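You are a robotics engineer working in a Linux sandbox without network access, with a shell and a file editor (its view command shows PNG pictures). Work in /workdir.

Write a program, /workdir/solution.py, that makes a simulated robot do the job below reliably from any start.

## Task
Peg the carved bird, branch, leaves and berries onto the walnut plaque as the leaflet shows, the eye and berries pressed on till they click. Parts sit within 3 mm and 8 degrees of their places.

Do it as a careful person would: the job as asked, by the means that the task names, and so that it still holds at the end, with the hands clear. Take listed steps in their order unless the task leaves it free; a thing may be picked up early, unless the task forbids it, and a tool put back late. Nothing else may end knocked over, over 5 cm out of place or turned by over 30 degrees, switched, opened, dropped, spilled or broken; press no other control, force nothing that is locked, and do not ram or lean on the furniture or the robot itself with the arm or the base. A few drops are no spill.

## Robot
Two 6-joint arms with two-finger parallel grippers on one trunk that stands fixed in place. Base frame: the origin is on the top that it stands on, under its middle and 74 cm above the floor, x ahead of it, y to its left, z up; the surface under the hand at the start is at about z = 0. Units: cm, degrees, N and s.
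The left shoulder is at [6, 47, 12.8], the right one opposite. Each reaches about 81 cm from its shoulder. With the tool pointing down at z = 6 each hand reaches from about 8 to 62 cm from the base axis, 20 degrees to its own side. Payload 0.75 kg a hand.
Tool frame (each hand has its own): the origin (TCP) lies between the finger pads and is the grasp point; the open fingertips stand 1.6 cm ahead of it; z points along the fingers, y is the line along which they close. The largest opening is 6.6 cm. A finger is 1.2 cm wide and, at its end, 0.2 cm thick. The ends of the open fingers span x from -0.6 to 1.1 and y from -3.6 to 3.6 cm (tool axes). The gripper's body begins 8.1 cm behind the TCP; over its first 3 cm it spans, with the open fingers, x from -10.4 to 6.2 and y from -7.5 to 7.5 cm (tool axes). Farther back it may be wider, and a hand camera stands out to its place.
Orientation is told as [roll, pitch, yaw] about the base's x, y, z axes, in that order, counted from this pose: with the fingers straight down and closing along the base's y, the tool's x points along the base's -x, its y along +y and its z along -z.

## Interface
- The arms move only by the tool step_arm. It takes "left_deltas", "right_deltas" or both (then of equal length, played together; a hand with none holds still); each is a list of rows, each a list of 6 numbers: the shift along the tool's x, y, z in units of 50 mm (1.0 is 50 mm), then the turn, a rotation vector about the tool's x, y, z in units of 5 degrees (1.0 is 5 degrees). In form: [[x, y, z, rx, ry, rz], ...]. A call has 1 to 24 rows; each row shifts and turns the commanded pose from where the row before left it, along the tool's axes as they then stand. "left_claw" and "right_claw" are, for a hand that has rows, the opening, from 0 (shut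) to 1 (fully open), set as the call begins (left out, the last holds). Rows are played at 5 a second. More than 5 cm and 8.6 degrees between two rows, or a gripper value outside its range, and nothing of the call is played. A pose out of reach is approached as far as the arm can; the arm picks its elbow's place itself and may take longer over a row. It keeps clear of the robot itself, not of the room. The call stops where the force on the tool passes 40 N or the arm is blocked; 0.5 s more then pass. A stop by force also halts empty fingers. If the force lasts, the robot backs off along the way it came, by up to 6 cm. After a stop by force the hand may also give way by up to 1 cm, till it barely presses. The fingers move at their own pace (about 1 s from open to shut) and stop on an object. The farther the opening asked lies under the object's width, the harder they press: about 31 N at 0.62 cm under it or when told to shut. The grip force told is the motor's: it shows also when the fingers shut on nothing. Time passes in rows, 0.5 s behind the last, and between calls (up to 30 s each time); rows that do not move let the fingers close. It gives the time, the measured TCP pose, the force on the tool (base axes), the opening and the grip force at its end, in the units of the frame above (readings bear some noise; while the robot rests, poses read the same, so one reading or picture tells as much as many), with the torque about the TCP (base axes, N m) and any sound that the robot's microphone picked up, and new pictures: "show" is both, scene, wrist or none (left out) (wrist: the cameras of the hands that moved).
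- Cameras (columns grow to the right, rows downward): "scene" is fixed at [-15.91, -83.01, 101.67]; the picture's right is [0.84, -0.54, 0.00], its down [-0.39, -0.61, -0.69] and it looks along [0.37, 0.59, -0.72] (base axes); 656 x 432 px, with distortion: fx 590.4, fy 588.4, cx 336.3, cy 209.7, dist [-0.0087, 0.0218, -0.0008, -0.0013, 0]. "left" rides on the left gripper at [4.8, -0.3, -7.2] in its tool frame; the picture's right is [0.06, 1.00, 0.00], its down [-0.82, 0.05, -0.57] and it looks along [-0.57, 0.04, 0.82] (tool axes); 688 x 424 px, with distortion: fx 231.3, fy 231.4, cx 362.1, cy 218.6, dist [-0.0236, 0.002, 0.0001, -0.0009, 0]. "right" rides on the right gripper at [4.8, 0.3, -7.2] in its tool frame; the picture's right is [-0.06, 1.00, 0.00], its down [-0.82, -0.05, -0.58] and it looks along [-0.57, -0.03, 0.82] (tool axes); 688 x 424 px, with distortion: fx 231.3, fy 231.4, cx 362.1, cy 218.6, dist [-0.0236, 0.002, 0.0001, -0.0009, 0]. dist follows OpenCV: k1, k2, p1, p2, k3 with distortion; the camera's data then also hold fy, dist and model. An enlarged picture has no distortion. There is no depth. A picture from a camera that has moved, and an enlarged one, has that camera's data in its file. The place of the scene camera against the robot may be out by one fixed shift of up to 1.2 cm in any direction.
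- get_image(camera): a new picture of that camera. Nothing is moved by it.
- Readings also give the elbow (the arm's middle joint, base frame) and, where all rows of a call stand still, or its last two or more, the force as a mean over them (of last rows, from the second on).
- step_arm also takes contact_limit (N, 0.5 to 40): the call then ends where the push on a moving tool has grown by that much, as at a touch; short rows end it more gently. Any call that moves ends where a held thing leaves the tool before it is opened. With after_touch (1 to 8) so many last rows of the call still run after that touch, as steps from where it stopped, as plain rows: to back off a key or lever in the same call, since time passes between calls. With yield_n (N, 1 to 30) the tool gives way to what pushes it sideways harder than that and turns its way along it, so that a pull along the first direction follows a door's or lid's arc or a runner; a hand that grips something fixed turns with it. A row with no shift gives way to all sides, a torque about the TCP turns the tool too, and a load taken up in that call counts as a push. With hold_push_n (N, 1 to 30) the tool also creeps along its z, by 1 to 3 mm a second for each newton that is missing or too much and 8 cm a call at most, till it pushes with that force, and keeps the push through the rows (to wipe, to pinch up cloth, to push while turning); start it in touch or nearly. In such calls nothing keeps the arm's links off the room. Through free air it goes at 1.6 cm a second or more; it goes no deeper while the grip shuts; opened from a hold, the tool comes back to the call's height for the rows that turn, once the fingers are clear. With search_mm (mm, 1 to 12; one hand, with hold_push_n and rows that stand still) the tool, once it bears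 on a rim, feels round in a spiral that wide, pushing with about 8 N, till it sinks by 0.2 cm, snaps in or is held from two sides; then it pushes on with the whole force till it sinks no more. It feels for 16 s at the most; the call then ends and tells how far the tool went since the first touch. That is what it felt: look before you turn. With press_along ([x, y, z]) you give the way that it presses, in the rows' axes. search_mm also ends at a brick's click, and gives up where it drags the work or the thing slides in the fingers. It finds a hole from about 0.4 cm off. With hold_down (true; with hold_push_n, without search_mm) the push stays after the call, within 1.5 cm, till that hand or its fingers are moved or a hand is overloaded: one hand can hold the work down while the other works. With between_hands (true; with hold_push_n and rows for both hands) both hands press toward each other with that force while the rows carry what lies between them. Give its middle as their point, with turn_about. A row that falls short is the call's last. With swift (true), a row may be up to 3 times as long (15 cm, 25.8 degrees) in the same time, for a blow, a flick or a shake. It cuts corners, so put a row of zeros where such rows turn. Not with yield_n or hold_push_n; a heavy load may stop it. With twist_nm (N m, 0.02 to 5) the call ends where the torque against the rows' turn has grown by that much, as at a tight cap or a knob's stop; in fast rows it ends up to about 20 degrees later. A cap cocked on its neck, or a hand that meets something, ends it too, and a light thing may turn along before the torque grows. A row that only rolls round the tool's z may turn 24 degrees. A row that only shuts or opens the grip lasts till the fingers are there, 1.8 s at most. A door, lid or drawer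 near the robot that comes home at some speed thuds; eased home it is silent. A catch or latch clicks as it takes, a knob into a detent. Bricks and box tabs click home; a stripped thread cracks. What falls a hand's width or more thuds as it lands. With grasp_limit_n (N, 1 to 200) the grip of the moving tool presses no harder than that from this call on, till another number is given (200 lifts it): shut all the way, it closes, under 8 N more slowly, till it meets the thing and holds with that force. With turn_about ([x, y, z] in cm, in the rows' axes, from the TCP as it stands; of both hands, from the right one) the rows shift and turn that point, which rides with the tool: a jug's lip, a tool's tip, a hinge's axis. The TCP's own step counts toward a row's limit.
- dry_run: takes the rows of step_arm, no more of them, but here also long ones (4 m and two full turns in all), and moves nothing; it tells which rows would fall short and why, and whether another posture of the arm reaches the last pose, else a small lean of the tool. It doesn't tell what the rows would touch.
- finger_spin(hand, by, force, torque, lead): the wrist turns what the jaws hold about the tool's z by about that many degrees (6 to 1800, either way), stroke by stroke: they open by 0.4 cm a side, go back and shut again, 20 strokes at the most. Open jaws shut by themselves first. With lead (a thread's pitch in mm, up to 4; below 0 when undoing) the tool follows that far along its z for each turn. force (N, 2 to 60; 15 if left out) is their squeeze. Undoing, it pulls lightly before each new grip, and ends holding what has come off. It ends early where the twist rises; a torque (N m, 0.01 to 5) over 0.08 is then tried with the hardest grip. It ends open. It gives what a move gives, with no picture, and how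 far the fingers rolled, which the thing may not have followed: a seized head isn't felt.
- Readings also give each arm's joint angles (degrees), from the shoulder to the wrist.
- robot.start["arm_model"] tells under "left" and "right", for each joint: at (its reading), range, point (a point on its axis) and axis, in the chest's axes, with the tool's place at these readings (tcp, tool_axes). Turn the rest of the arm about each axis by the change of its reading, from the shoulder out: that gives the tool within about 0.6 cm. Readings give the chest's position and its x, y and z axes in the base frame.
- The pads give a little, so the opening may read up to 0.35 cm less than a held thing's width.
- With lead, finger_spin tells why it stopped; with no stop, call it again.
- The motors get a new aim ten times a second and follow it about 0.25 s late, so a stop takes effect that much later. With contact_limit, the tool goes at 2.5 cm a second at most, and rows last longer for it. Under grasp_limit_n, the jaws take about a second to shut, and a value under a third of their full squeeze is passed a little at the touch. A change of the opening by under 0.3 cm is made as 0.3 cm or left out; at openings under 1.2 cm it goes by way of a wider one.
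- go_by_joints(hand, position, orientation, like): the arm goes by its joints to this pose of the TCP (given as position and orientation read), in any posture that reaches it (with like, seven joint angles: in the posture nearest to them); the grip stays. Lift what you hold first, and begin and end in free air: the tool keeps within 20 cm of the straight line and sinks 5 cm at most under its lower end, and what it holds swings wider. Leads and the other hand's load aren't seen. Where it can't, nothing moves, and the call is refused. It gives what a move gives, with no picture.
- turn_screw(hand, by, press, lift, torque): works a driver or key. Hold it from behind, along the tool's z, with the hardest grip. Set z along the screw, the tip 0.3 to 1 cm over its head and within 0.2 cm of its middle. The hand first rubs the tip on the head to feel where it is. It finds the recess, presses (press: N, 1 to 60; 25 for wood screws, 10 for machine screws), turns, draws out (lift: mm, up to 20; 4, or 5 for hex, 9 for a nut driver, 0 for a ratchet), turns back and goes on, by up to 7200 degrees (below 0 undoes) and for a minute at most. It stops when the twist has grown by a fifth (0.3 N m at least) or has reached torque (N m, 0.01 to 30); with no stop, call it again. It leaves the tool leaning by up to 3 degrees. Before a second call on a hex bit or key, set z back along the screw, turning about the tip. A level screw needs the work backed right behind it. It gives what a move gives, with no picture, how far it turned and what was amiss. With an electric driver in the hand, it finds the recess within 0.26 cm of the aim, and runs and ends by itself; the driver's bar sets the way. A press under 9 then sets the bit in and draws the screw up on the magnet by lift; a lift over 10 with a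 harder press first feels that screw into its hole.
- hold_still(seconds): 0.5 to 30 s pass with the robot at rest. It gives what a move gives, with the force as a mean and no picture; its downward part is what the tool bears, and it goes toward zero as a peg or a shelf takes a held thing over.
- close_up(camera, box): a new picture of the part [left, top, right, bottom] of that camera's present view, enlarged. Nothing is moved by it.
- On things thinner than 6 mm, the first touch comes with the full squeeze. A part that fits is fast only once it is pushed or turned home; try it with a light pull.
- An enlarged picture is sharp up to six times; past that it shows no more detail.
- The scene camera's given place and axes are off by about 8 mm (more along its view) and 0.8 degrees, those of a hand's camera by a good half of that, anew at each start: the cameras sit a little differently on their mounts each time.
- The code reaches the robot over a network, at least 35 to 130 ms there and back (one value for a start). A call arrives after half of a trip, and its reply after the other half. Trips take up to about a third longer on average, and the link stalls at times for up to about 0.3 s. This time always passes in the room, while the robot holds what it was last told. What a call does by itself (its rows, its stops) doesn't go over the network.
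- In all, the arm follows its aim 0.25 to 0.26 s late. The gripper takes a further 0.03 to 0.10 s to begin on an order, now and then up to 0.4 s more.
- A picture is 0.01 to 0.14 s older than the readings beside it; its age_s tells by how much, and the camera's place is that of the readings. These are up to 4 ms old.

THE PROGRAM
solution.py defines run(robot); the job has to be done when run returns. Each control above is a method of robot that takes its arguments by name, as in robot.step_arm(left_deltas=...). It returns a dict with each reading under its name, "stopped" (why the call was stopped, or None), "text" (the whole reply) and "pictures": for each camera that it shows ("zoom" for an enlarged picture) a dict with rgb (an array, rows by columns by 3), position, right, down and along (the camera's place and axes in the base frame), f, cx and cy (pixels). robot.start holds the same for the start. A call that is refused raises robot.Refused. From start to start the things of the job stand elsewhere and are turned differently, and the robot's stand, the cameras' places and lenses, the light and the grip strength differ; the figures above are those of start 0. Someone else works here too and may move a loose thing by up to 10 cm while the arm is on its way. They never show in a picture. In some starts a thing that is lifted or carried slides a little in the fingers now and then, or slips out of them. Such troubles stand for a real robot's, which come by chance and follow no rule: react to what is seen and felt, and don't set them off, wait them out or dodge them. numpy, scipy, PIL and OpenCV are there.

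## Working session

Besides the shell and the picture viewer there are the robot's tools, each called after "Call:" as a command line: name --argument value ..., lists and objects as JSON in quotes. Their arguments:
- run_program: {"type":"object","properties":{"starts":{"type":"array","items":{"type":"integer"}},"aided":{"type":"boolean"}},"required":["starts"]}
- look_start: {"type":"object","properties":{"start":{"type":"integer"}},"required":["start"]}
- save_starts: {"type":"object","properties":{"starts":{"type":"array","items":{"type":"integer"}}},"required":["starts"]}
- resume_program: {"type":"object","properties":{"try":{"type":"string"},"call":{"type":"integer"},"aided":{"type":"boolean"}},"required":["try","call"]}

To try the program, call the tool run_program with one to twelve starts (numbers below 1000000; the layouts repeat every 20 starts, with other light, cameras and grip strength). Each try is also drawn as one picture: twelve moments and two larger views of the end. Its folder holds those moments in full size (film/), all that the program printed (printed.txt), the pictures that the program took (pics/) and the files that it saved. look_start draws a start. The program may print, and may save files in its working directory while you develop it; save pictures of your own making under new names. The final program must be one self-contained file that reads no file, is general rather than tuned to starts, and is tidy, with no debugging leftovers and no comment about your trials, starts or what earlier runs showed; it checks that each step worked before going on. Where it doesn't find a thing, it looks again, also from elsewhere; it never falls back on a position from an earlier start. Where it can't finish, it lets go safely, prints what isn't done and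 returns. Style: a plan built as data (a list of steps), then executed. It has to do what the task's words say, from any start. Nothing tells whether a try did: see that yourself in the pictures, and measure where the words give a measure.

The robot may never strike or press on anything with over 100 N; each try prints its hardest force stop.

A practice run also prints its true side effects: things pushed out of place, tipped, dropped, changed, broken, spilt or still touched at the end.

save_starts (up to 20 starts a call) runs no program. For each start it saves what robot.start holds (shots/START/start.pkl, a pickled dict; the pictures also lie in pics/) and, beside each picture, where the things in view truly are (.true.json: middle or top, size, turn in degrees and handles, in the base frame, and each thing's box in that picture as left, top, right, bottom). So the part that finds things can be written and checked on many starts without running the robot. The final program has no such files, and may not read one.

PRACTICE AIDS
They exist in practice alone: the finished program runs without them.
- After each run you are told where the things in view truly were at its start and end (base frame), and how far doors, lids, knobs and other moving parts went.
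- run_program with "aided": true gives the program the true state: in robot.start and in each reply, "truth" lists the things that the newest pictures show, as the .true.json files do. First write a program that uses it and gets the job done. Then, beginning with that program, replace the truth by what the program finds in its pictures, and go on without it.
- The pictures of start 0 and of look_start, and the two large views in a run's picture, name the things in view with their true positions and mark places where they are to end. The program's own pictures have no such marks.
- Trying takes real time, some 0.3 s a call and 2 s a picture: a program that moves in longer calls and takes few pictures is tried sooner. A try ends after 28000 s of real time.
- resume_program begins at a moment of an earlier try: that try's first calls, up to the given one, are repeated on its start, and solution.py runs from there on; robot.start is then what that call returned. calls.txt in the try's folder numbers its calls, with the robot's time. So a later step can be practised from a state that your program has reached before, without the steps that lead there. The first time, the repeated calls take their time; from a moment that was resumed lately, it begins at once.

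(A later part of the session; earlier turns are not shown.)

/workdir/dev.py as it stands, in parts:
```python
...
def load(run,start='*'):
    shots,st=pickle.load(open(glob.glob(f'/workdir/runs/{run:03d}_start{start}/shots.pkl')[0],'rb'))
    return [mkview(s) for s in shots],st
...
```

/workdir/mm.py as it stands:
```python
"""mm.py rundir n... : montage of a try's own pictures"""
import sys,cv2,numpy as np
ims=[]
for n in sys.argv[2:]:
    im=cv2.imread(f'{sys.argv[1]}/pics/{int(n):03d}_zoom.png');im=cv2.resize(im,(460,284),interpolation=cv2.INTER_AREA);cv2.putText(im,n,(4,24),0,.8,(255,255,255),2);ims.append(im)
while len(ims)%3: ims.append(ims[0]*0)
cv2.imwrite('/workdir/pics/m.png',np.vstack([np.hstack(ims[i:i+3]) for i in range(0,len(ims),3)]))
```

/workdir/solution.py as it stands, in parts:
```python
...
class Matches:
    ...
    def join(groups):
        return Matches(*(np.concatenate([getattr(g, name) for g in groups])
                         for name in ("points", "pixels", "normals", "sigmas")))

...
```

Call:
run_program --starts '[89,90,91,92,93,94,95,96,97,98,99,100]'

```text
start 89: the program ran to its end; ended at 1022 s after 944 calls; force stops 0; side effects: none; picture: runs/046_start89/film.png
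truly, at the start (base frame, cm): carved branch middle [47.4, 1.0, 2.0], turned -98.0 degrees; carved bird body middle [27.3, 21.3, 2.4], turned -108.0 degrees; carved tail middle [17.7, 31.6, 0.8], turned 27.0 degrees; carved wing middle [49.4, 22.3, 1.9], turned -61.0 degrees; carved leaf middle [18.0, -4.8, 1.4], turned 33.0 degrees; carved leaf middle [15.4, -15.7, 0.8], turned -125.0 degrees; carved leaf middle [24.9, -30.4, 2.0], turned -84.0 degrees; carved leaf middle [24.7, -17.4, 2.0], turned -130.0 degrees; carved leaf middle [39.7, -17.7, 2.0], turned -117.0 degrees; eye bead middle [37.4, 16.7, 1.7], turned 13.0 degrees; wooden berry middle [45.6, -11.2, 2.0], turned -138.0 degrees; wooden berry middle [42.1, -34.9, 2.0], turned -116.0 degrees; wooden berry middle [50.5, -29.3, 2.0], turned -30.0 degrees; walnut plaque middle [32.7, 0.0, 2.6], turned -90.0 degrees; bird plaque project board middle [36.2, 0.0, 1.0], turned -90.0 degrees; leaflet middle [64.1, 0.9, 13.3], turned -91.0 degrees
truly, at the end (base frame, cm): carved branch middle [28.9, 5.5, 3.8], turned -90.0 degrees; carved bird body middle [35.6, 1.0, 4.2], turned -90.0 degrees; carved tail middle [28.4, -2.3, 3.8], turned -89.0 degrees; carved wing middle [34.2, -0.3, 5.3], turned -90.0 degrees; carved leaf middle [27.8, -9.2, 3.8], turned -125.0 degrees; carved leaf middle [33.8, -9.4, 3.8], turned -79.0 degrees; carved leaf middle [38.2, -6.1, 3.8], turned -40.0 degrees; carved leaf middle [37.7, 8.5, 3.8], turned 41.0 degrees; carved leaf middle [32.7, 8.1, 3.8], turned 70.0 degrees; eye bead middle [39.1, 1.8, 5.1], turned -89.0 degrees; wooden berry middle [25.9, 5.0, 3.8], turned 72.0 degrees; wooden berry middle [30.6, -5.4, 3.8], turned 146.0 degrees; wooden berry middle [34.0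, -4.6, 3.8], turned 88.0 degrees; duster middle [28.5, -44.2, 1.9], its own corners [[37.2, -44.5, 0.1], [25.9, -50.6, 0.1], [28.7, -39.4, 0.1], [34.9, -42.9, 3.6]], 17% lying open; walnut plaque middle [32.8, 0.1, 2.6], turned -90.0 degrees; bird plaque project board middle [36.2, 0.0, 1.0], turned -90.0 degrees
Setback with the tail: the arm was stopped.
Setback with the tail: the part is not between the fingers.
Setback with the tail: the part was not seen clearly from the hand.
Setback with the tail: the part has slid too far in the fingers.
Setback with the tail: the part has slid too far in the fingers.
All parts are on the plaque.

start 90: the program ran to its end; ended at 906 s after 788 calls; force stops 0; side effects: none; picture: runs/046_start90/film.png
truly, at the start (base frame, cm): carved branch middle [47.8, 1.9, 2.0], turned 76.0 degrees; carved bird body middle [30.2, 21.3, 2.4], turned -84.0 degrees; carved tail middle [20.5, 26.2, 2.0], turned -156.0 degrees; carved wing middle [46.0, 29.8, 1.9], turned 2.0 degrees; carved leaf middle [30.2, -21.0, 2.0], turned 139.0 degrees; carved leaf middle [20.5, -16.9, 2.0], turned 123.0 degrees; carved leaf middle [18.5, -10.3, 0.8], turned 130.0 degrees; carved leaf middle [18.7, -24.0, 0.8], turned -66.0 degrees; carved leaf middle [42.0, -19.5, 2.0], turned -30.0 degrees; eye bead middle [48.5, -7.2, 1.7], turned 41.0 degrees; wooden berry middle [46.8, -19.0, 2.0], turned -94.0 degrees; wooden berry middle [49.3, -30.7, 2.0], turned 169.0 degrees; wooden berry middle [37.6, -33.4, 2.0], turned -136.0 degrees; walnut plaque middle [32.7, 0.0, 2.6], turned -90.0 degrees; bird plaque project board middle [36.2, 0.0, 1.0], turned -90.0 degrees; duster middle [28.5, -44.2, 1.9], its own corners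 [[37.2, -44.5, 0.1], [25.9, -50.6, 0.1], [28.7, -39.4, 0.1], [35.0, -42.8, 3.6]], 17% lying open
truly, at the end (base frame, cm): carved branch middle [28.9, 5.5, 3.8], turned -89.0 degrees; carved bird body middle [35.6, 1.0, 4.2], turned -90.0 degrees; carved tail middle [28.4, -2.3, 3.8], turned -90.0 degrees; carved wing middle [34.2, -0.3, 5.3], turned -90.0 degrees; carved leaf middle [32.7, 8.1, 3.8], turned 71.0 degrees; carved leaf middle [33.9, -9.4, 3.8], turned -79.0 degrees; carved leaf middle [38.3, -6.1, 3.8], turned -39.0 degrees; carved leaf middle [27.9, -9.2, 3.8], turned -125.0 degrees; carved leaf middle [37.7, 8.6, 3.8], turned 41.0 degrees; eye bead middle [39.1, 1.8, 5.1], turned -16.0 degrees; wooden berry middle [26.0, 5.0, 3.8], turned 69.0 degrees; wooden berry middle [34.0, -4.6, 3.8], turned -70.0 degrees; wooden berry middle [30.6, -5.4, 3.8], turned -79.0 degrees; duster middle [28.5, -44.2, 1.9], its own corners [[37.2, -44.5, 0.1], [25.9, -50.6, 0.1], [28.7, -39.4, 0.1], [35.0, -42.8, 3.6]], 17% lying open; walnut plaque middle [32.8, 0.1, 2.6], turned -89.0 degrees; bird plaque project board middle [36.3, 0.0, 1.0], turned -90.0 degrees
All parts are on the plaque.

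start 91: the program ran to its end; ended at 910 s after 831 calls; force stops 0; side effects: none; picture: runs/046_start91/film.png
truly, at the start (base frame, cm): carved branch middle [47.6, 18.6, 2.0], turned 78.0 degrees; carved tail middle [23.7, 29.3, 2.0], turned -46.0 degrees; carved wing middle [47.6, 29.9, 1.9], turned -54.0 degrees; carved leaf middle [18.3, -7.8, 0.8], turned -84.0 degrees; carved leaf middle [30.2, -30.1, 2.0], turned -12.0 degrees; carved leaf middle [16.6, -31.2, 0.8], turned -154.0 degrees; carved leaf middle [18.5, -19.8, 0.8], turned -67.0 degrees; carved leaf middle [32.5, -19.2, 2.0], turned -85.0 degrees; eye bead middle [50.6, 1.3, 1.7], turned -67.0 degrees; wooden berry middle [49.6, -18.9, 2.0], turned 177.0 degrees; wooden berry middle [43.5, -35.8, 2.0], turned 79.0 degrees; wooden berry middle [39.8, -24.6, 2.0], turned -37.0 degrees; walnut plaque middle [32.7, 0.0, 2.6], turned -90.0 degrees; bird plaque project board middle [36.2, 0.0, 1.0], turned -90.0 degrees; leaflet middle [63.6, 1.6, 13.3], turned -90.0 degrees; duster middle [28.5, -44.2, 1.9], its own corners [[37.2, -44.5, 0.1], [25.9, -50.6, 0.1], [28.7, -39.4, 0.1], [34.9, -42.9, 3.6]], 17% lying open
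truly, at the end (base frame, cm): carved branch middle [28.8, 5.4, 3.8], turned -89.0 degrees; carved bird body middle [35.6, 0.9, 4.2], turned -89.0 degrees; carved tail middle [28.4, -2.4, 3.8], turned -89.0 degrees; carved wing middle [34.2, -0.4, 5.3], turned -89.0 degrees; carved leaf middle [33.9, -9.5, 3.8], turned -79.0 degrees; carved leaf middle [37.7, 8.4, 3.8], turned 41.0 degrees; carved leaf middle [38.3, -6.2, 3.8], turned -40.0 degrees; carved leaf middle [27.9, -9.3, 3.8], turned -124.0 degrees; carved leaf middle [32.7, 8.0, 3.8], turned 71.0 degrees; eye bead middle [39.0, 1.8, 5.1], turned -22.0 degrees; wooden berry middle [34.0, -4.7, 3.8], turned 151.0 degrees; wooden berry middle [30.6, -5.5, 3.8], turned 119.0 degrees; wooden berry middle [25.9, 4.9, 3.8], turned 176.0 degrees; duster middle [28.5, -44.2, 1.9], its own corners [[37.2, -44.5, 0.1], [25.9, -50.6, 0.1], [28.7, -39.4, 0.1], [34.9, -42.9, 3.6]], 17% lying open; walnut plaque middle [32.8, 0.0, 2.6], turned -89.0 degrees; bird plaque project board middle [36.2, 0.0, 1.0], turned -90.0 degrees
All parts are on the plaque.

start 92: the program ran to its end; ended at 873 s after 809 calls; force stops 0; side effects: none; picture: runs/046_start92/film.png
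truly, at the start (base frame, cm): carved branch middle [49.1, -19.2, 2.0], turned -85.0 degrees; carved bird body middle [28.0, 21.4, 2.4], turned -171.0 degrees; carved tail middle [30.7, 31.8, 2.0], turned -15.0 degrees; carved wing middle [47.7, 35.1, 1.9], turned -13.0 degrees; carved leaf middle [18.8, -9.3, 0.8], turned -85.0 degrees; carved leaf middle [24.7, -29.5, 2.0], turned -98.0 degrees; carved leaf middle [15.8, -24.2, 0.8], turned 50.0 degrees; carved leaf middle [23.7, -17.3, 2.0], turned -121.0 degrees; carved leaf middle [32.8, -20.8, 2.0], turned 28.0 degrees; eye bead middle [38.1, 19.0, 1.7], turned 167.0 degrees; wooden berry middle [47.0, -6.6, 2.0], turned -108.0 degrees; wooden berry middle [45.6, -33.1, 2.0], turned -56.0 degrees; wooden berry middle [33.0, -26.8, 2.0], turned 85.0 degrees; walnut plaque middle [32.7, 0.0, 2.6], turned -90.0 degrees; bird plaque project board middle [36.2, 0.0, 1.0], turned -90.0 degrees; duster middle [28.5, -44.2, 1.9], its own corners [[37.2, -44.5, 0.1], [25.9, -50.6, 0.1], [28.7, -39.4, 0.1], [34.9, -42.9, 3.6]], 17% lying open
truly, at the end (base frame, cm): carved branch middle [28.9, 5.5, 3.8], turned -89.0 degrees; carved bird body middle [35.6, 1.0, 4.2], turned -89.0 degrees; carved tail middle [28.4, -2.3, 3.8], turned -90.0 degrees; carved wing middle [34.2, -0.3, 5.3], turned -90.0 degrees; carved leaf middle [27.8, -9.2, 3.8], turned -125.0 degrees; carved leaf middle [38.3, -6.1, 3.8], turned -40.0 degrees; carved leaf middle [33.8, -9.4, 3.8], turned -80.0 degrees; carved leaf middle [32.7, 8.1, 3.8], turned 70.0 degrees; carved leaf middle [37.8, 8.5, 3.8], turned 40.0 degrees; eye bead middle [39.0, 1.8, 5.1], turned 78.0 degrees; wooden berry middle [34.0, -4.6, 3.8], turned -31.0 degrees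; wooden berry middle [30.6, -5.4, 3.8], turned -160.0 degrees; wooden berry middle [26.0, 5.0, 3.8], turned -67.0 degrees; duster middle [28.5, -44.2, 1.9], its own corners [[37.2, -44.5, 0.1], [25.9, -50.6, 0.1], [28.7, -39.4, 0.1], [34.9, -42.9, 3.6]], 17% lying open; yellow plug middle [11.5, -65.3, 0.7], turned -90.0 degrees; walnut plaque middle [32.8, 0.1, 2.6], turned -90.0 degrees
All parts are on the plaque.

start 93: the program ran to its end; ended at 954 s after 889 calls; force stops 0; side effects: none; picture: runs/046_start93/film.png
truly, at the start (base frame, cm): carved branch middle [34.6, -20.3, 2.0], turned -32.0 degrees; carved bird body middle [15.7, 7.2, 1.2], turned -116.0 degrees; carved tail middle [21.1, 30.5, 2.0], turned 90.0 degrees; carved wing middle [44.0, 25.9, 1.9], turned 77.0 degrees; carved leaf middle [21.5, -20.2, 2.0], turned 38.0 degrees; carved leaf middle [16.4, -35.1, 0.8], turned -75.0 degrees; carved leaf middle [21.2, -29.1, 2.0], turned -106.0 degrees; carved leaf middle [31.2, -29.5, 2.0], turned -70.0 degrees; carved leaf middle [48.4, -14.0, 2.0], turned 95.0 degrees; eye bead middle [46.5, 21.6, 1.7], turned 30.0 degrees; wooden berry middle [49.5, -8.5, 2.0], turned 8.0 degrees; wooden berry middle [35.9, -28.7, 2.0], turned -40.0 degrees; wooden berry middle [47.4, -37.0, 0.8], turned 0.0 degrees; walnut plaque middle [32.7, 0.0, 2.6], turned -90.0 degrees; bird plaque project board middle [36.2, 0.0, 1.0], turned -90.0 degrees; duster middle [28.5, -44.2, 1.9], its own corners [[37.2, -44.5, 0.1], [25.9, -50.6, 0.1], [28.7, -39.4, 0.1], [34.9, -42.9, 3.6]], 17% lying open
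truly, at the end (base frame, cm): carved branch middle [28.9, 5.5, 3.8], turned -90.0 degrees; carved bird body middle [35.6, 0.9, 4.2], turned -90.0 degrees; carved tail middle [28.3, -2.3, 3.8], turned -90.0 degrees; carved wing middle [34.2, -0.3, 5.3], turned -90.0 degrees; carved leaf middle [33.8, -9.4, 3.8], turned -80.0 degrees; carved leaf middle [38.2, -6.2, 3.8], turned -41.0 degrees; carved leaf middle [27.8, -9.2, 3.8], turned -125.0 degrees; carved leaf middle [37.7, 8.5, 3.8], turned 41.0 degrees; carved leaf middle [32.8, 8.1, 3.8], turned 70.0 degrees; eye bead middle [39.1, 1.8, 5.1], turned -55.0 degrees; wooden berry middle [34.0, -4.7, 3.8], turned 79.0 degrees; wooden berry middle [25.9, 5.0, 3.8], turned -8.0 degrees; wooden berry middle [30.6, -5.4, 3.8], turned -81.0 degrees; duster middle [28.5, -44.2, 1.9], its own corners [[37.2, -44.5, 0.1], [25.9, -50.6, 0.1], [28.7, -39.4, 0.1], [34.9, -42.9, 3.6]], 17% lying open; yellow plug middle [11.5, -65.3, 0.7], turned -90.0 degrees; walnut plaque middle [32.8, 0.0, 2.6], turned -90.0 degrees
Setback with the tail: the part was not seen between the fingers.
Setback with the tail: the part has slid too far in the fingers.
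All parts are on the plaque.

start 94: the program ran to its end; ended at 974 s after 869 calls; force stops 0; side effects: none; picture: runs/046_start94/film.png
truly, at the start (base frame, cm): carved branch middle [48.0, 4.9, 2.0], turned 101.0 degrees; carved bird body middle [16.1, 6.6, 1.2], turned -166.0 degrees; carved tail middle [25.2, 32.7, 2.0], turned -82.0 degrees; carved wing middle [43.3, 28.3, 1.9], turned -54.0 degrees; carved leaf middle [29.5, -20.6, 2.0], turned -114.0 degrees; carved leaf middle [19.1, -32.2, 1.4], turned -62.0 degrees; carved leaf middle [17.3, -20.3, 0.8], turned 4.0 degrees; carved leaf middle [17.0, -13.0, 0.8], turned 83.0 degrees; carved leaf middle [48.6, -12.8, 2.0], turned -102.0 degrees; eye bead middle [46.8, 20.3, 1.7], turned -7.0 degrees; wooden berry middle [37.2, -18.0, 2.0], turned -102.0 degrees; wooden berry middle [37.6, -25.4, 2.0], turned -21.0 degrees; wooden berry middle [53.2, -29.5, 0.8], turned 119.0 degrees; walnut plaque middle [32.7, 0.0, 2.6], turned -90.0 degrees; bird plaque project board middle [36.2, 0.0, 1.0], turned -90.0 degrees; duster middle [28.5, -44.2, 1.9], its own corners [[37.2, -44.5, 0.1], [25.9, -50.6, 0.1], [28.7, -39.4, 0.1], [34.9, -42.8, 3.6]], 17% lying open
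truly, at the end (base frame, cm): carved branch middle [28.9, 5.4, 3.8], turned -90.0 degrees; carved bird body middle [35.6, 0.9, 4.2], turned -90.0 degrees; carved tail middle [28.3, -2.4, 3.8], turned -90.0 degrees; carved wing middle [34.1, -0.3, 5.3], turned -90.0 degrees; carved leaf middle [32.7, 8.0, 3.8], turned 70.0 degrees; carved leaf middle [33.8, -9.4, 3.8], turned -80.0 degrees; carved leaf middle [38.2, -6.2, 3.8], turned -43.0 degrees; carved leaf middle [27.7, -9.3, 3.8], turned -125.0 degrees; carved leaf middle [37.7, 8.4, 3.8], turned 40.0 degrees; eye bead middle [39.0, 1.7, 5.1], turned -97.0 degrees; wooden berry middle [25.9, 5.0, 3.8], turned 109.0 degrees; wooden berry middle [34.0, -4.7, 3.8], turned 97.0 degrees; wooden berry middle [30.6, -5.4, 3.8], turned -165.0 degrees; duster middle [28.5, -44.2, 1.9], its own corners [[37.2, -44.5, 0.1], [25.9, -50.6, 0.1], [28.7, -39.4, 0.1], [34.9, -42.8, 3.6]], 17% lying open; yellow plug middle [11.5, -65.3, 0.7], turned -90.0 degrees; walnut plaque middle [32.7, 0.0, 2.6], turned -90.0 degrees
Setback with the leaf 3: the arm was stopped.
Setback with the berry 3: the part was not seen clearly from the hand.
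All parts are on the plaque.

start 95: the program ran to its end; ended at 828 s after 749 calls; force stops 0; side effects: none; picture: runs/046_start95/film.png
truly, at the start (base frame, cm): carved branch middle [47.4, 1.0, 2.0], turned -98.0 degrees; carved bird body middle [30.2, 21.3, 2.4], turned -84.0 degrees; carved tail middle [26.4, 37.0, 1.6], turned -169.0 degrees; carved wing middle [43.1, 26.6, 1.9], turned 101.0 degrees; carved leaf middle [31.7, -28.9, 2.0], turned 69.0 degrees; carved leaf middle [22.7, -31.3, 2.0], turned -10.0 degrees; carved leaf middle [16.4, -26.8, 0.8], turned 129.0 degrees; carved leaf middle [16.6, -33.5, 0.8], turned 112.0 degrees; carved leaf middle [46.6, -22.0, 2.0], turned 10.0 degrees; eye bead middle [44.8, 16.8, 1.7], turned 155.0 degrees; wooden berry middle [47.3, -9.7, 2.0], turned -50.0 degrees; wooden berry middle [50.7, -30.0, 2.0], turned -11.0 degrees; wooden berry middle [40.8, -33.7, 2.0], turned 167.0 degrees; walnut plaque middle [32.7, 0.0, 2.6], turned -90.0 degrees; bird plaque project board middle [36.2, 0.0, 1.0], turned -90.0 degrees; leaflet middle [63.5, 0.0, 13.3], turned -90.0 degrees
truly, at the end (base frame, cm): carved branch middle [28.8, 5.5, 3.8], turned -90.0 degrees; carved bird body middle [35.5, 0.9, 4.2], turned -89.0 degrees; carved tail middle [28.2, -2.4, 3.8], turned -90.0 degrees; carved wing middle [34.1, -0.4, 5.3], turned -89.0 degrees; carved leaf middle [32.6, 8.0, 3.8], turned 70.0 degrees; carved leaf middle [27.7, -9.3, 3.8], turned -125.0 degrees; carved leaf middle [33.7, -9.4, 3.8], turned -79.0 degrees; carved leaf middle [38.1, -6.3, 3.8], turned -40.0 degrees; carved leaf middle [37.6, 8.4, 3.8], turned 40.0 degrees; eye bead middle [38.9, 1.7, 5.1],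 turned 64.0 degrees; wooden berry middle [25.8, 4.9, 3.8], turned -17.0 degrees; wooden berry middle [30.5, -5.4, 3.8], turned 66.0 degrees; wooden berry middle [33.9, -4.7, 3.8], turned -68.0 degrees; duster middle [28.5, -44.2, 1.9], its own corners [[37.2, -44.5, 0.1], [25.9, -50.6, 0.1], [28.7, -39.4, 0.1], [34.9, -42.9, 3.6]], 17% lying open; walnut plaque middle [32.6, 0.0, 2.6], turned -90.0 degrees; bird plaque project board middle [36.2, 0.0, 1.0], turned -90.0 degrees
All parts are on the plaque.

start 96: the program ran to its end; ended at 874 s after 763 calls; force stops 0; side effects: none; picture: runs/046_start96/film.png
truly, at the start (base frame, cm): carved branch middle [47.4, 1.0, 2.0], turned -98.0 degrees; carved bird body middle [15.9, 14.0, 1.8], turned -127.0 degrees; carved tail middle [24.9, 29.8, 2.0], turned -179.0 degrees; carved wing middle [43.4, 34.1, 1.9], turned 47.0 degrees; carved leaf middle [25.9, -28.2, 2.0], turned -174.0 degrees; carved leaf middle [17.2, -32.6, 0.8], turned -91.0 degrees; carved leaf middle [17.4, -8.8, 1.1], turned 130.0 degrees; carved leaf middle [18.4, -21.4, 1.2], turned 90.0 degrees; carved leaf middle [38.2, -17.4, 2.0], turned 87.0 degrees; eye bead middle [45.7, 17.3, 1.7], turned -13.0 degrees; wooden berry middle [46.8, -20.1, 2.0], turned -49.0 degrees; wooden berry middle [41.8, -29.8, 2.0], turned 69.0 degrees; wooden berry middle [42.2, -34.6, 2.0], turned -80.0 degrees; walnut plaque middle [32.7, 0.0, 2.6], turned -90.0 degrees; bird plaque project board middle [36.2, 0.0, 1.0], turned -90.0 degrees; leaflet middle [63.9, -1.4, 13.3], turned -89.0 degrees
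truly, at the end (base frame, cm): carved branch middle [28.9, 5.5, 3.8], turned -89.0 degrees; carved bird body middle [35.6, 1.0, 4.2], turned -90.0 degrees; carved tail middle [28.3, -2.3, 3.8], turned -90.0 degrees; carved wing middle [34.2, -0.3, 5.3], turned -90.0 degrees; carved leaf middle [38.2, -6.1, 3.8], turned -40.0 degrees; carved leaf middle [32.7, 8.1, 3.8], turned 70.0 degrees; carved leaf middle [33.9, -9.4, 3.8], turned -80.0 degrees; carved leaf middle [27.8, -9.2, 3.8], turned -125.0 degrees; carved leaf middle [37.7, 8.5, 3.8], turned 40.0 degrees; eye bead middle [39.1, 1.8, 5.1], turned -104.0 degrees; wooden berry middle [25.9, 5.0, 3.8], turned 110.0 degrees; wooden berry middle [34.0, -4.6, 3.8], turned -171.0 degrees; wooden berry middle [30.6, -5.4, 3.8], turned -16.0 degrees; duster middle [28.5, -44.2, 1.9], its own corners [[37.2, -44.5, 0.1], [25.9, -50.6, 0.1], [28.7, -39.4, 0.1], [34.9, -42.9, 3.6]], 17% lying open; walnut plaque middle [32.8, 0.1, 2.6], turned -90.0 degrees; bird plaque project board middle [36.2, 0.0, 1.0], turned -90.0 degrees
Setback with the wing: the part was not seen clearly from the hand.
All parts are on the plaque.

start 97: the program ran to its end; ended at 890 s after 800 calls; force stops 0; side effects: none; picture: runs/046_start97/film.png
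truly, at the start (base frame, cm): carved branch middle [49.9, 0.3, 2.0], turned 92.0 degrees; carved bird body middle [25.3, 22.5, 2.4], turned 86.0 degrees; carved tail middle [29.1, 35.2, 2.0], turned 175.0 degrees; carved wing middle [44.7, 26.2, 1.9], turned -75.0 degrees; carved leaf middle [31.5, -17.3, 2.0], turned -72.0 degrees; carved leaf middle [19.3, -33.0, 1.6], turned 9.0 degrees; carved leaf middle [15.6, -16.7, 0.8], turned 65.0 degrees; carved leaf middle [17.3, -23.1, 0.8], turned -72.0 degrees; carved leaf middle [37.7, -20.5, 2.0], turned -85.0 degrees; eye bead middle [49.8, -9.6, 1.7], turned 66.0 degrees; wooden berry middle [42.1, -16.4, 2.0], turned 146.0 degrees; wooden berry middle [41.7, -27.8, 2.0], turned 19.0 degrees; wooden berry middle [49.7, -33.7, 2.0], turned 42.0 degrees; walnut plaque middle [32.7, 0.0, 2.6], turned -90.0 degrees; bird plaque project board middle [36.2, 0.0, 1.0], turned -90.0 degrees; duster middle [28.5, -44.2, 1.9], its own corners [[37.2, -44.5, 0.1], [25.9, -50.6, 0.1], [28.7, -39.4, 0.1], [34.9, -42.8, 3.7]], 17% lying open
truly, at the end (base frame, cm): carved branch middle [28.8, 5.4, 3.8], turned -90.0 degrees; carved bird body middle [35.4, 0.8, 4.2], turned -91.0 degrees; carved tail middle [28.2, -2.4, 3.8], turned -91.0 degrees; carved wing middle [34.0, -0.4, 5.3], turned -90.0 degrees; carved leaf middle [37.6, 8.4, 3.8], turned 40.0 degrees; carved leaf middle [27.6, -9.3, 3.8], turned -125.0 degrees; carved leaf middle [38.0, -6.3, 3.8], turned -40.0 degrees; carved leaf middle [33.6, -9.5, 3.8], turned -81.0 degrees; carved leaf middle [32.7, 8.0, 3.8], turned 70.0 degrees; eye bead middle [38.9, 1.6, 5.1], turned 78.0 degrees; wooden berry middle [25.8, 5.0, 3.8], turned -1.0 degrees; wooden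 berry middle [33.8, -4.8, 3.8], turned 134.0 degrees; wooden berry middle [30.4, -5.4, 3.8], turned 98.0 degrees; duster middle [28.5, -44.2, 1.9], its own corners [[37.2, -44.5, 0.1], [25.9, -50.6, 0.1], [28.7, -39.4, 0.1], [34.9, -42.8, 3.7]], 17% lying open; walnut plaque middle [32.6, -0.1, 2.6], turned -90.0 degrees; bird plaque project board middle [36.2, 0.0, 1.0], turned -90.0 degrees
Setback with the branch: the part has slid too far in the fingers.
All parts are on the plaque.

start 98: the program ran to its end; ended at 966 s after 842 calls; force stops 0; side effects: none; picture: runs/046_start98/film.png
truly, at the start (base frame, cm): carved branch middle [47.4, 2.5, 2.0], turned -75.0 degrees; carved bird body middle [24.6, 18.7, 2.4], turned -85.0 degrees; carved tail middle [24.8, 37.5, 1.5], turned 105.0 degrees; carved wing middle [41.5, 25.7, 1.9], turned -125.0 degrees; carved leaf middle [18.2, -5.9, 0.8], turned -86.0 degrees; carved leaf middle [30.2, -16.8, 2.0], turned 52.0 degrees; carved leaf middle [15.9, -15.2, 0.8], turned -97.0 degrees; carved leaf middle [31.2, -29.5, 2.0], turned -70.0 degrees; carved leaf middle [50.1, -15.2, 2.0], turned 67.0 degrees; eye bead middle [50.0, 16.7, 1.7], turned 13.0 degrees; wooden berry middle [45.4, -10.5, 2.0], turned -50.0 degrees; wooden berry middle [51.0, -28.0, 2.0], turned 134.0 degrees; wooden berry middle [48.5, -22.4, 2.0], turned 60.0 degrees; walnut plaque middle [32.7, 0.0, 2.6], turned -90.0 degrees; bird plaque project board middle [36.2, 0.0, 1.0], turned -90.0 degrees; leaflet middle [63.8, 1.6, 13.3], turned -90.0 degrees
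truly, at the end (base frame, cm): carved branch middle [28.9, 5.6, 3.8], turned -90.0 degrees; carved bird body middle [35.5, 0.9, 4.2], turned -90.0 degrees; carved tail middle [28.2, -2.3, 3.8], turned -90.0 degrees; carved wing middle [34.0, -0.3, 5.3], turned -91.0 degrees; carved leaf middle [33.6, -9.5, 3.8], turned -81.0 degrees; carved leaf middle [32.7, 8.0, 3.8], turned 70.0 degrees; carved leaf middle [27.6, -9.2, 3.8], turned -126.0 degrees; carved leaf middle [37.7, 8.4, 3.8], turned 39.0 degrees; carved leaf middle [38.1, -6.2, 3.8], turned -41.0 degrees; eye bead middle [39.0, 1.7, 5.1], turned 20.0 degrees; wooden berry middle [33.8, -4.7, 3.8], turned 70.0 degrees; wooden berry middle [30.4, -5.4, 3.8], turned -161.0 degrees; wooden berry middle [25.9, 5.1, 3.8], turned -152.0 degrees; duster middle [28.5, -44.2, 1.9], its own corners [[37.2, -44.5, 0.1], [25.9, -50.6, 0.1], [28.7, -39.4, 0.1], [35.0, -42.8, 3.6]], 17% lying open; walnut plaque middle [32.7, 0.0, 2.6], turned -90.0 degrees; bird plaque project board middle [36.2, 0.0, 1.0], turned -90.0 degrees
All parts are on the plaque.

start 99: the program ran to its end; ended at 1058 s after 825 calls; force stops 0; side effects: none; picture: runs/046_start99/film.png
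truly, at the start (base frame, cm): carved branch middle [49.2, 0.0, 2.0], turned 80.0 degrees; carved bird body middle [26.4, 19.2, 2.4], turned 91.0 degrees; carved tail middle [19.2, 33.1, 1.6], turned 101.0 degrees; carved wing middle [42.3, 30.0, 1.9], turned -78.0 degrees; carved leaf middle [27.8, -21.3, 2.0], turned -26.0 degrees; carved leaf middle [18.0, -6.0, 0.8], turned 141.0 degrees; carved leaf middle [31.2, -29.5, 2.0], turned -70.0 degrees; carved leaf middle [38.1, -18.2, 2.0], turned 143.0 degrees; eye bead middle [44.7, 12.9, 1.7], turned -155.0 degrees; wooden berry middle [45.0, -15.5, 2.0], turned 71.0 degrees; wooden berry middle [51.9, -34.3, 2.0], turned -167.0 degrees; wooden berry middle [37.7, -26.9, 2.0], turned 87.0 degrees; walnut plaque middle [32.7, 0.0, 2.6], turned -90.0 degrees; bird plaque project board middle [36.2, 0.0, 1.0], turned -90.0 degrees; duster middle [28.5, -44.2, 1.9], its own corners [[37.2, -44.5, 0.1], [25.9, -50.6, 0.1], [28.7, -39.4, 0.1], [34.9, -42.9, 3.6]], 17% lying open; leaflet middle [64.0, -0.2, 13.3], turned -91.0 degrees
truly, at the end (base frame, cm): carved branch middle [28.9, 5.5, 3.8], turned -90.0 degrees; carved bird body middle [35.6, 0.9, 4.2], turned -90.0 degrees; carved tail middle [28.3, -2.3, 3.8], turned -90.0 degrees; carved wing middle [34.2, -0.3, 5.3], turned -90.0 degrees; carved leaf middle [38.1, -6.2, 3.8], turned -40.0 degrees; carved leaf middle [30.5, -32.3, 2.0], turned 7.0 degrees; carved leaf middle [18.0, -6.0, 0.8], turned 141.0 degrees; carved leaf middle [37.8, 8.4, 3.8], turned 40.0 degrees; carved leaf middle [32.8, 8.0, 3.8], turned 70.0 degrees; eye bead middle [39.1, 1.7, 5.1], turned 116.0 degrees; wooden berry middle [45.0, -15.5, 2.0], turned 71.0 degrees; wooden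 berry middle [51.9, -34.3, 2.0], turned -167.0 degrees; wooden berry middle [37.7, -26.9, 2.0], turned 87.0 degrees; duster middle [28.5, -44.2, 1.9], its own corners [[37.2, -44.5, 0.1], [25.9, -50.6, 0.1], [28.7, -39.4, 0.1], [34.9, -42.9, 3.6]], 17% lying open; walnut plaque middle [32.7, 0.0, 2.6], turned -90.0 degrees; bird plaque project board middle [36.2, 0.0, 1.0], turned -90.0 degrees
Setback with the leaf 4: the part is not between the fingers.
Setback with the leaf 4: the part is not between the fingers.
Setback with the leaf 4: the part is not between the fingers.
Setback with the leaf 4: the part is not between the fingers.
Setback with the leaf 4: the part is not between the fingers.
Setback with the leaf 4: the part is not between the fingers.
Setback with the leaf 4: the part is not between the fingers.
Setback with the leaf 4: the part is not between the fingers.
Setback with the leaf 4: the part is not between the fingers.
Setback with the leaf 4: the part is not between the fingers.
Setback with the leaf 4: the part is not between the fingers.
Setback with the leaf 4: the part is not between the fingers.
Setback with the leaf 4: the part is not between the fingers.
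Setback with the leaf 4: the part is not between the fingers.
Stopped: there were too many setbacks.
Not done: leaf 4, leaf 5, berry 1, berry 2, berry 3.

start 100: the program ran to its end; ended at 897 s after 835 calls; force stops 0; side effects: none; picture: runs/046_start100/film.png
truly, at the start (base frame, cm): carved branch middle [47.2, 1.6, 2.0], turned 81.0 degrees; carved bird body middle [23.5, 23.5, 2.4], turned 16.0 degrees; carved tail middle [31.7, 39.2, 0.8], turned -74.0 degrees; carved wing middle [44.0, 24.9, 1.9], turned 171.0 degrees; carved leaf middle [21.0, -18.8, 2.0], turned 28.0 degrees; carved leaf middle [30.7, -22.9, 2.0], turned 92.0 degrees; carved leaf middle [17.5, -32.5, 0.8], turned -14.0 degrees; carved leaf middle [31.2, -29.5, 2.0], turned -70.0 degrees; carved leaf middle [49.3, -13.2, 2.0], turned 136.0 degrees; eye bead middle [38.9, 16.5, 1.7], turned -70.0 degrees; wooden berry middle [47.7, -7.8, 2.0], turned 60.0 degrees; wooden berry middle [36.4, -23.1, 2.0], turned -151.0 degrees; wooden berry middle [48.1, -32.6, 2.0], turned 175.0 degrees; walnut plaque middle [32.7, 0.0, 2.6], turned -90.0 degrees; bird plaque project board middle [36.2, 0.0, 1.0], turned -90.0 degrees; duster middle [28.5, -44.2, 1.9], its own corners [[37.2, -44.5, 0.1], [25.9, -50.6, 0.1], [28.7, -39.4, 0.1], [34.9, -42.9, 3.6]], 17% lying open
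truly, at the end (base frame, cm): carved branch middle [28.8, 5.4, 3.8], turned -90.0 degrees; carved bird body middle [35.5, 0.8, 4.2], turned -89.0 degrees; carved tail middle [28.2, -2.4, 3.8], turned -90.0 degrees; carved wing middle [34.0, -0.4, 5.3], turned -89.0 degrees; carved leaf middle [27.6, -9.4, 3.8], turned -123.0 degrees; carved leaf middle [37.6, 8.3, 3.8], turned 40.0 degrees; carved leaf middle [33.7, -9.6, 3.8], turned -79.0 degrees; carved leaf middle [32.6, 7.9, 3.8], turned 70.0 degrees; carved leaf middle [38.1, -6.3, 3.8], turned -39.0 degrees; eye bead middle [38.9, 1.7, 5.1], turned -178.0 degrees; wooden berry middle [33.9, -4.8, 3.8], turned -179.0 degrees; wooden berry middle [25.8, 4.9, 3.8], turned 57.0 degrees; wooden berry middle [30.5, -5.5, 3.8], turned 72.0 degrees; duster middle [28.5, -44.2, 1.9], its own corners [[37.2, -44.5, 0.1], [25.9, -50.6, 0.1], [28.7, -39.4, 0.1], [34.9, -42.9, 3.6]], 17% lying open; walnut plaque middle [32.6, -0.1, 2.6], turned -90.0 degrees; bird plaque project board middle [36.2, 0.0, 1.0], turned -90.0 degrees
All parts are on the plaque.
```

```bash
cd /workdir && cp solution.py final_v3.py && cp -r src src_bak8 && cat > cams.py <<'E'
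import sys,glob,json,numpy as np
fs=sorted(glob.glob(sys.argv[1]+'/pics/*_zoom.json'),key=lambda f:int(f.split('/')[-1].split('_')[0]))
out=[]
for f in fs:
    n=int(f.split('/')[-1].split('_')[0])
    if int(sys.argv[2])<=n<=int(sys.argv[3]):
        p=json.load(open(f));out.append(f"{n}:{p['position'][0]:.0f},{p['position'][1]:.0f},{p['position'][2]:.0f}")
print(' '.join(out))
E
python cams.py runs/046_start99 400 900
```

```text
407:31,3,12 408:31,3,12 410:38,-18,19 412:44,-23,12 429:44,-23,11 431:30,1,13 432:30,1,13 434:30,1,12 435:30,1,12 453:30,1,13 454:30,1,13 457:28,-21,20 459:24,-19,14 477:24,-18,13 479:34,-3,16 480:34,-3,16 482:34,-3,14 483:34,-3,14 503:34,-2,15 504:34,-2,15 506:17,-29,18 508:8,-28,9 529:17,-29,18 533:17,-29,15 551:16,-29,15 554:19,-28,9 563:29,-29,20 565:31,-29,16 581:28,-30,20 585:39,-29,10 604:30,-31,20 607:31,-30,16 624:29,-31,20 627:39,-30,10 645:30,-32,20 648:28,-27,14 665:28,-27,13 668:22,-29,13 679:27,-28,20 681:27,-27,17 700:27,-29,20 703:29,-19,10 722:28,-29,20 725:28,-29,17 745:28,-30,20 747:29,-20,11 767:29,-30,19 770:29,-29,17 792:28,-31,20 794:30,-21,11 816:29,-31,19 819:29,-31,17 839:29,-32,20 841:30,-23,11 861:30,-31,19 864:30,-31,17
```

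```bash
cd /workdir && python mm.py runs/046_start99 506 508 529 533 551 554 563 565 581 585 604 607 624 627 645 && cp pics/m.png pics/a99.png && python mm.py runs/046_start99 648 665 668 679 681 700 703 722 725 745 747 864 && cp pics/m.png pics/b99.png
```

```text
(no output)
```

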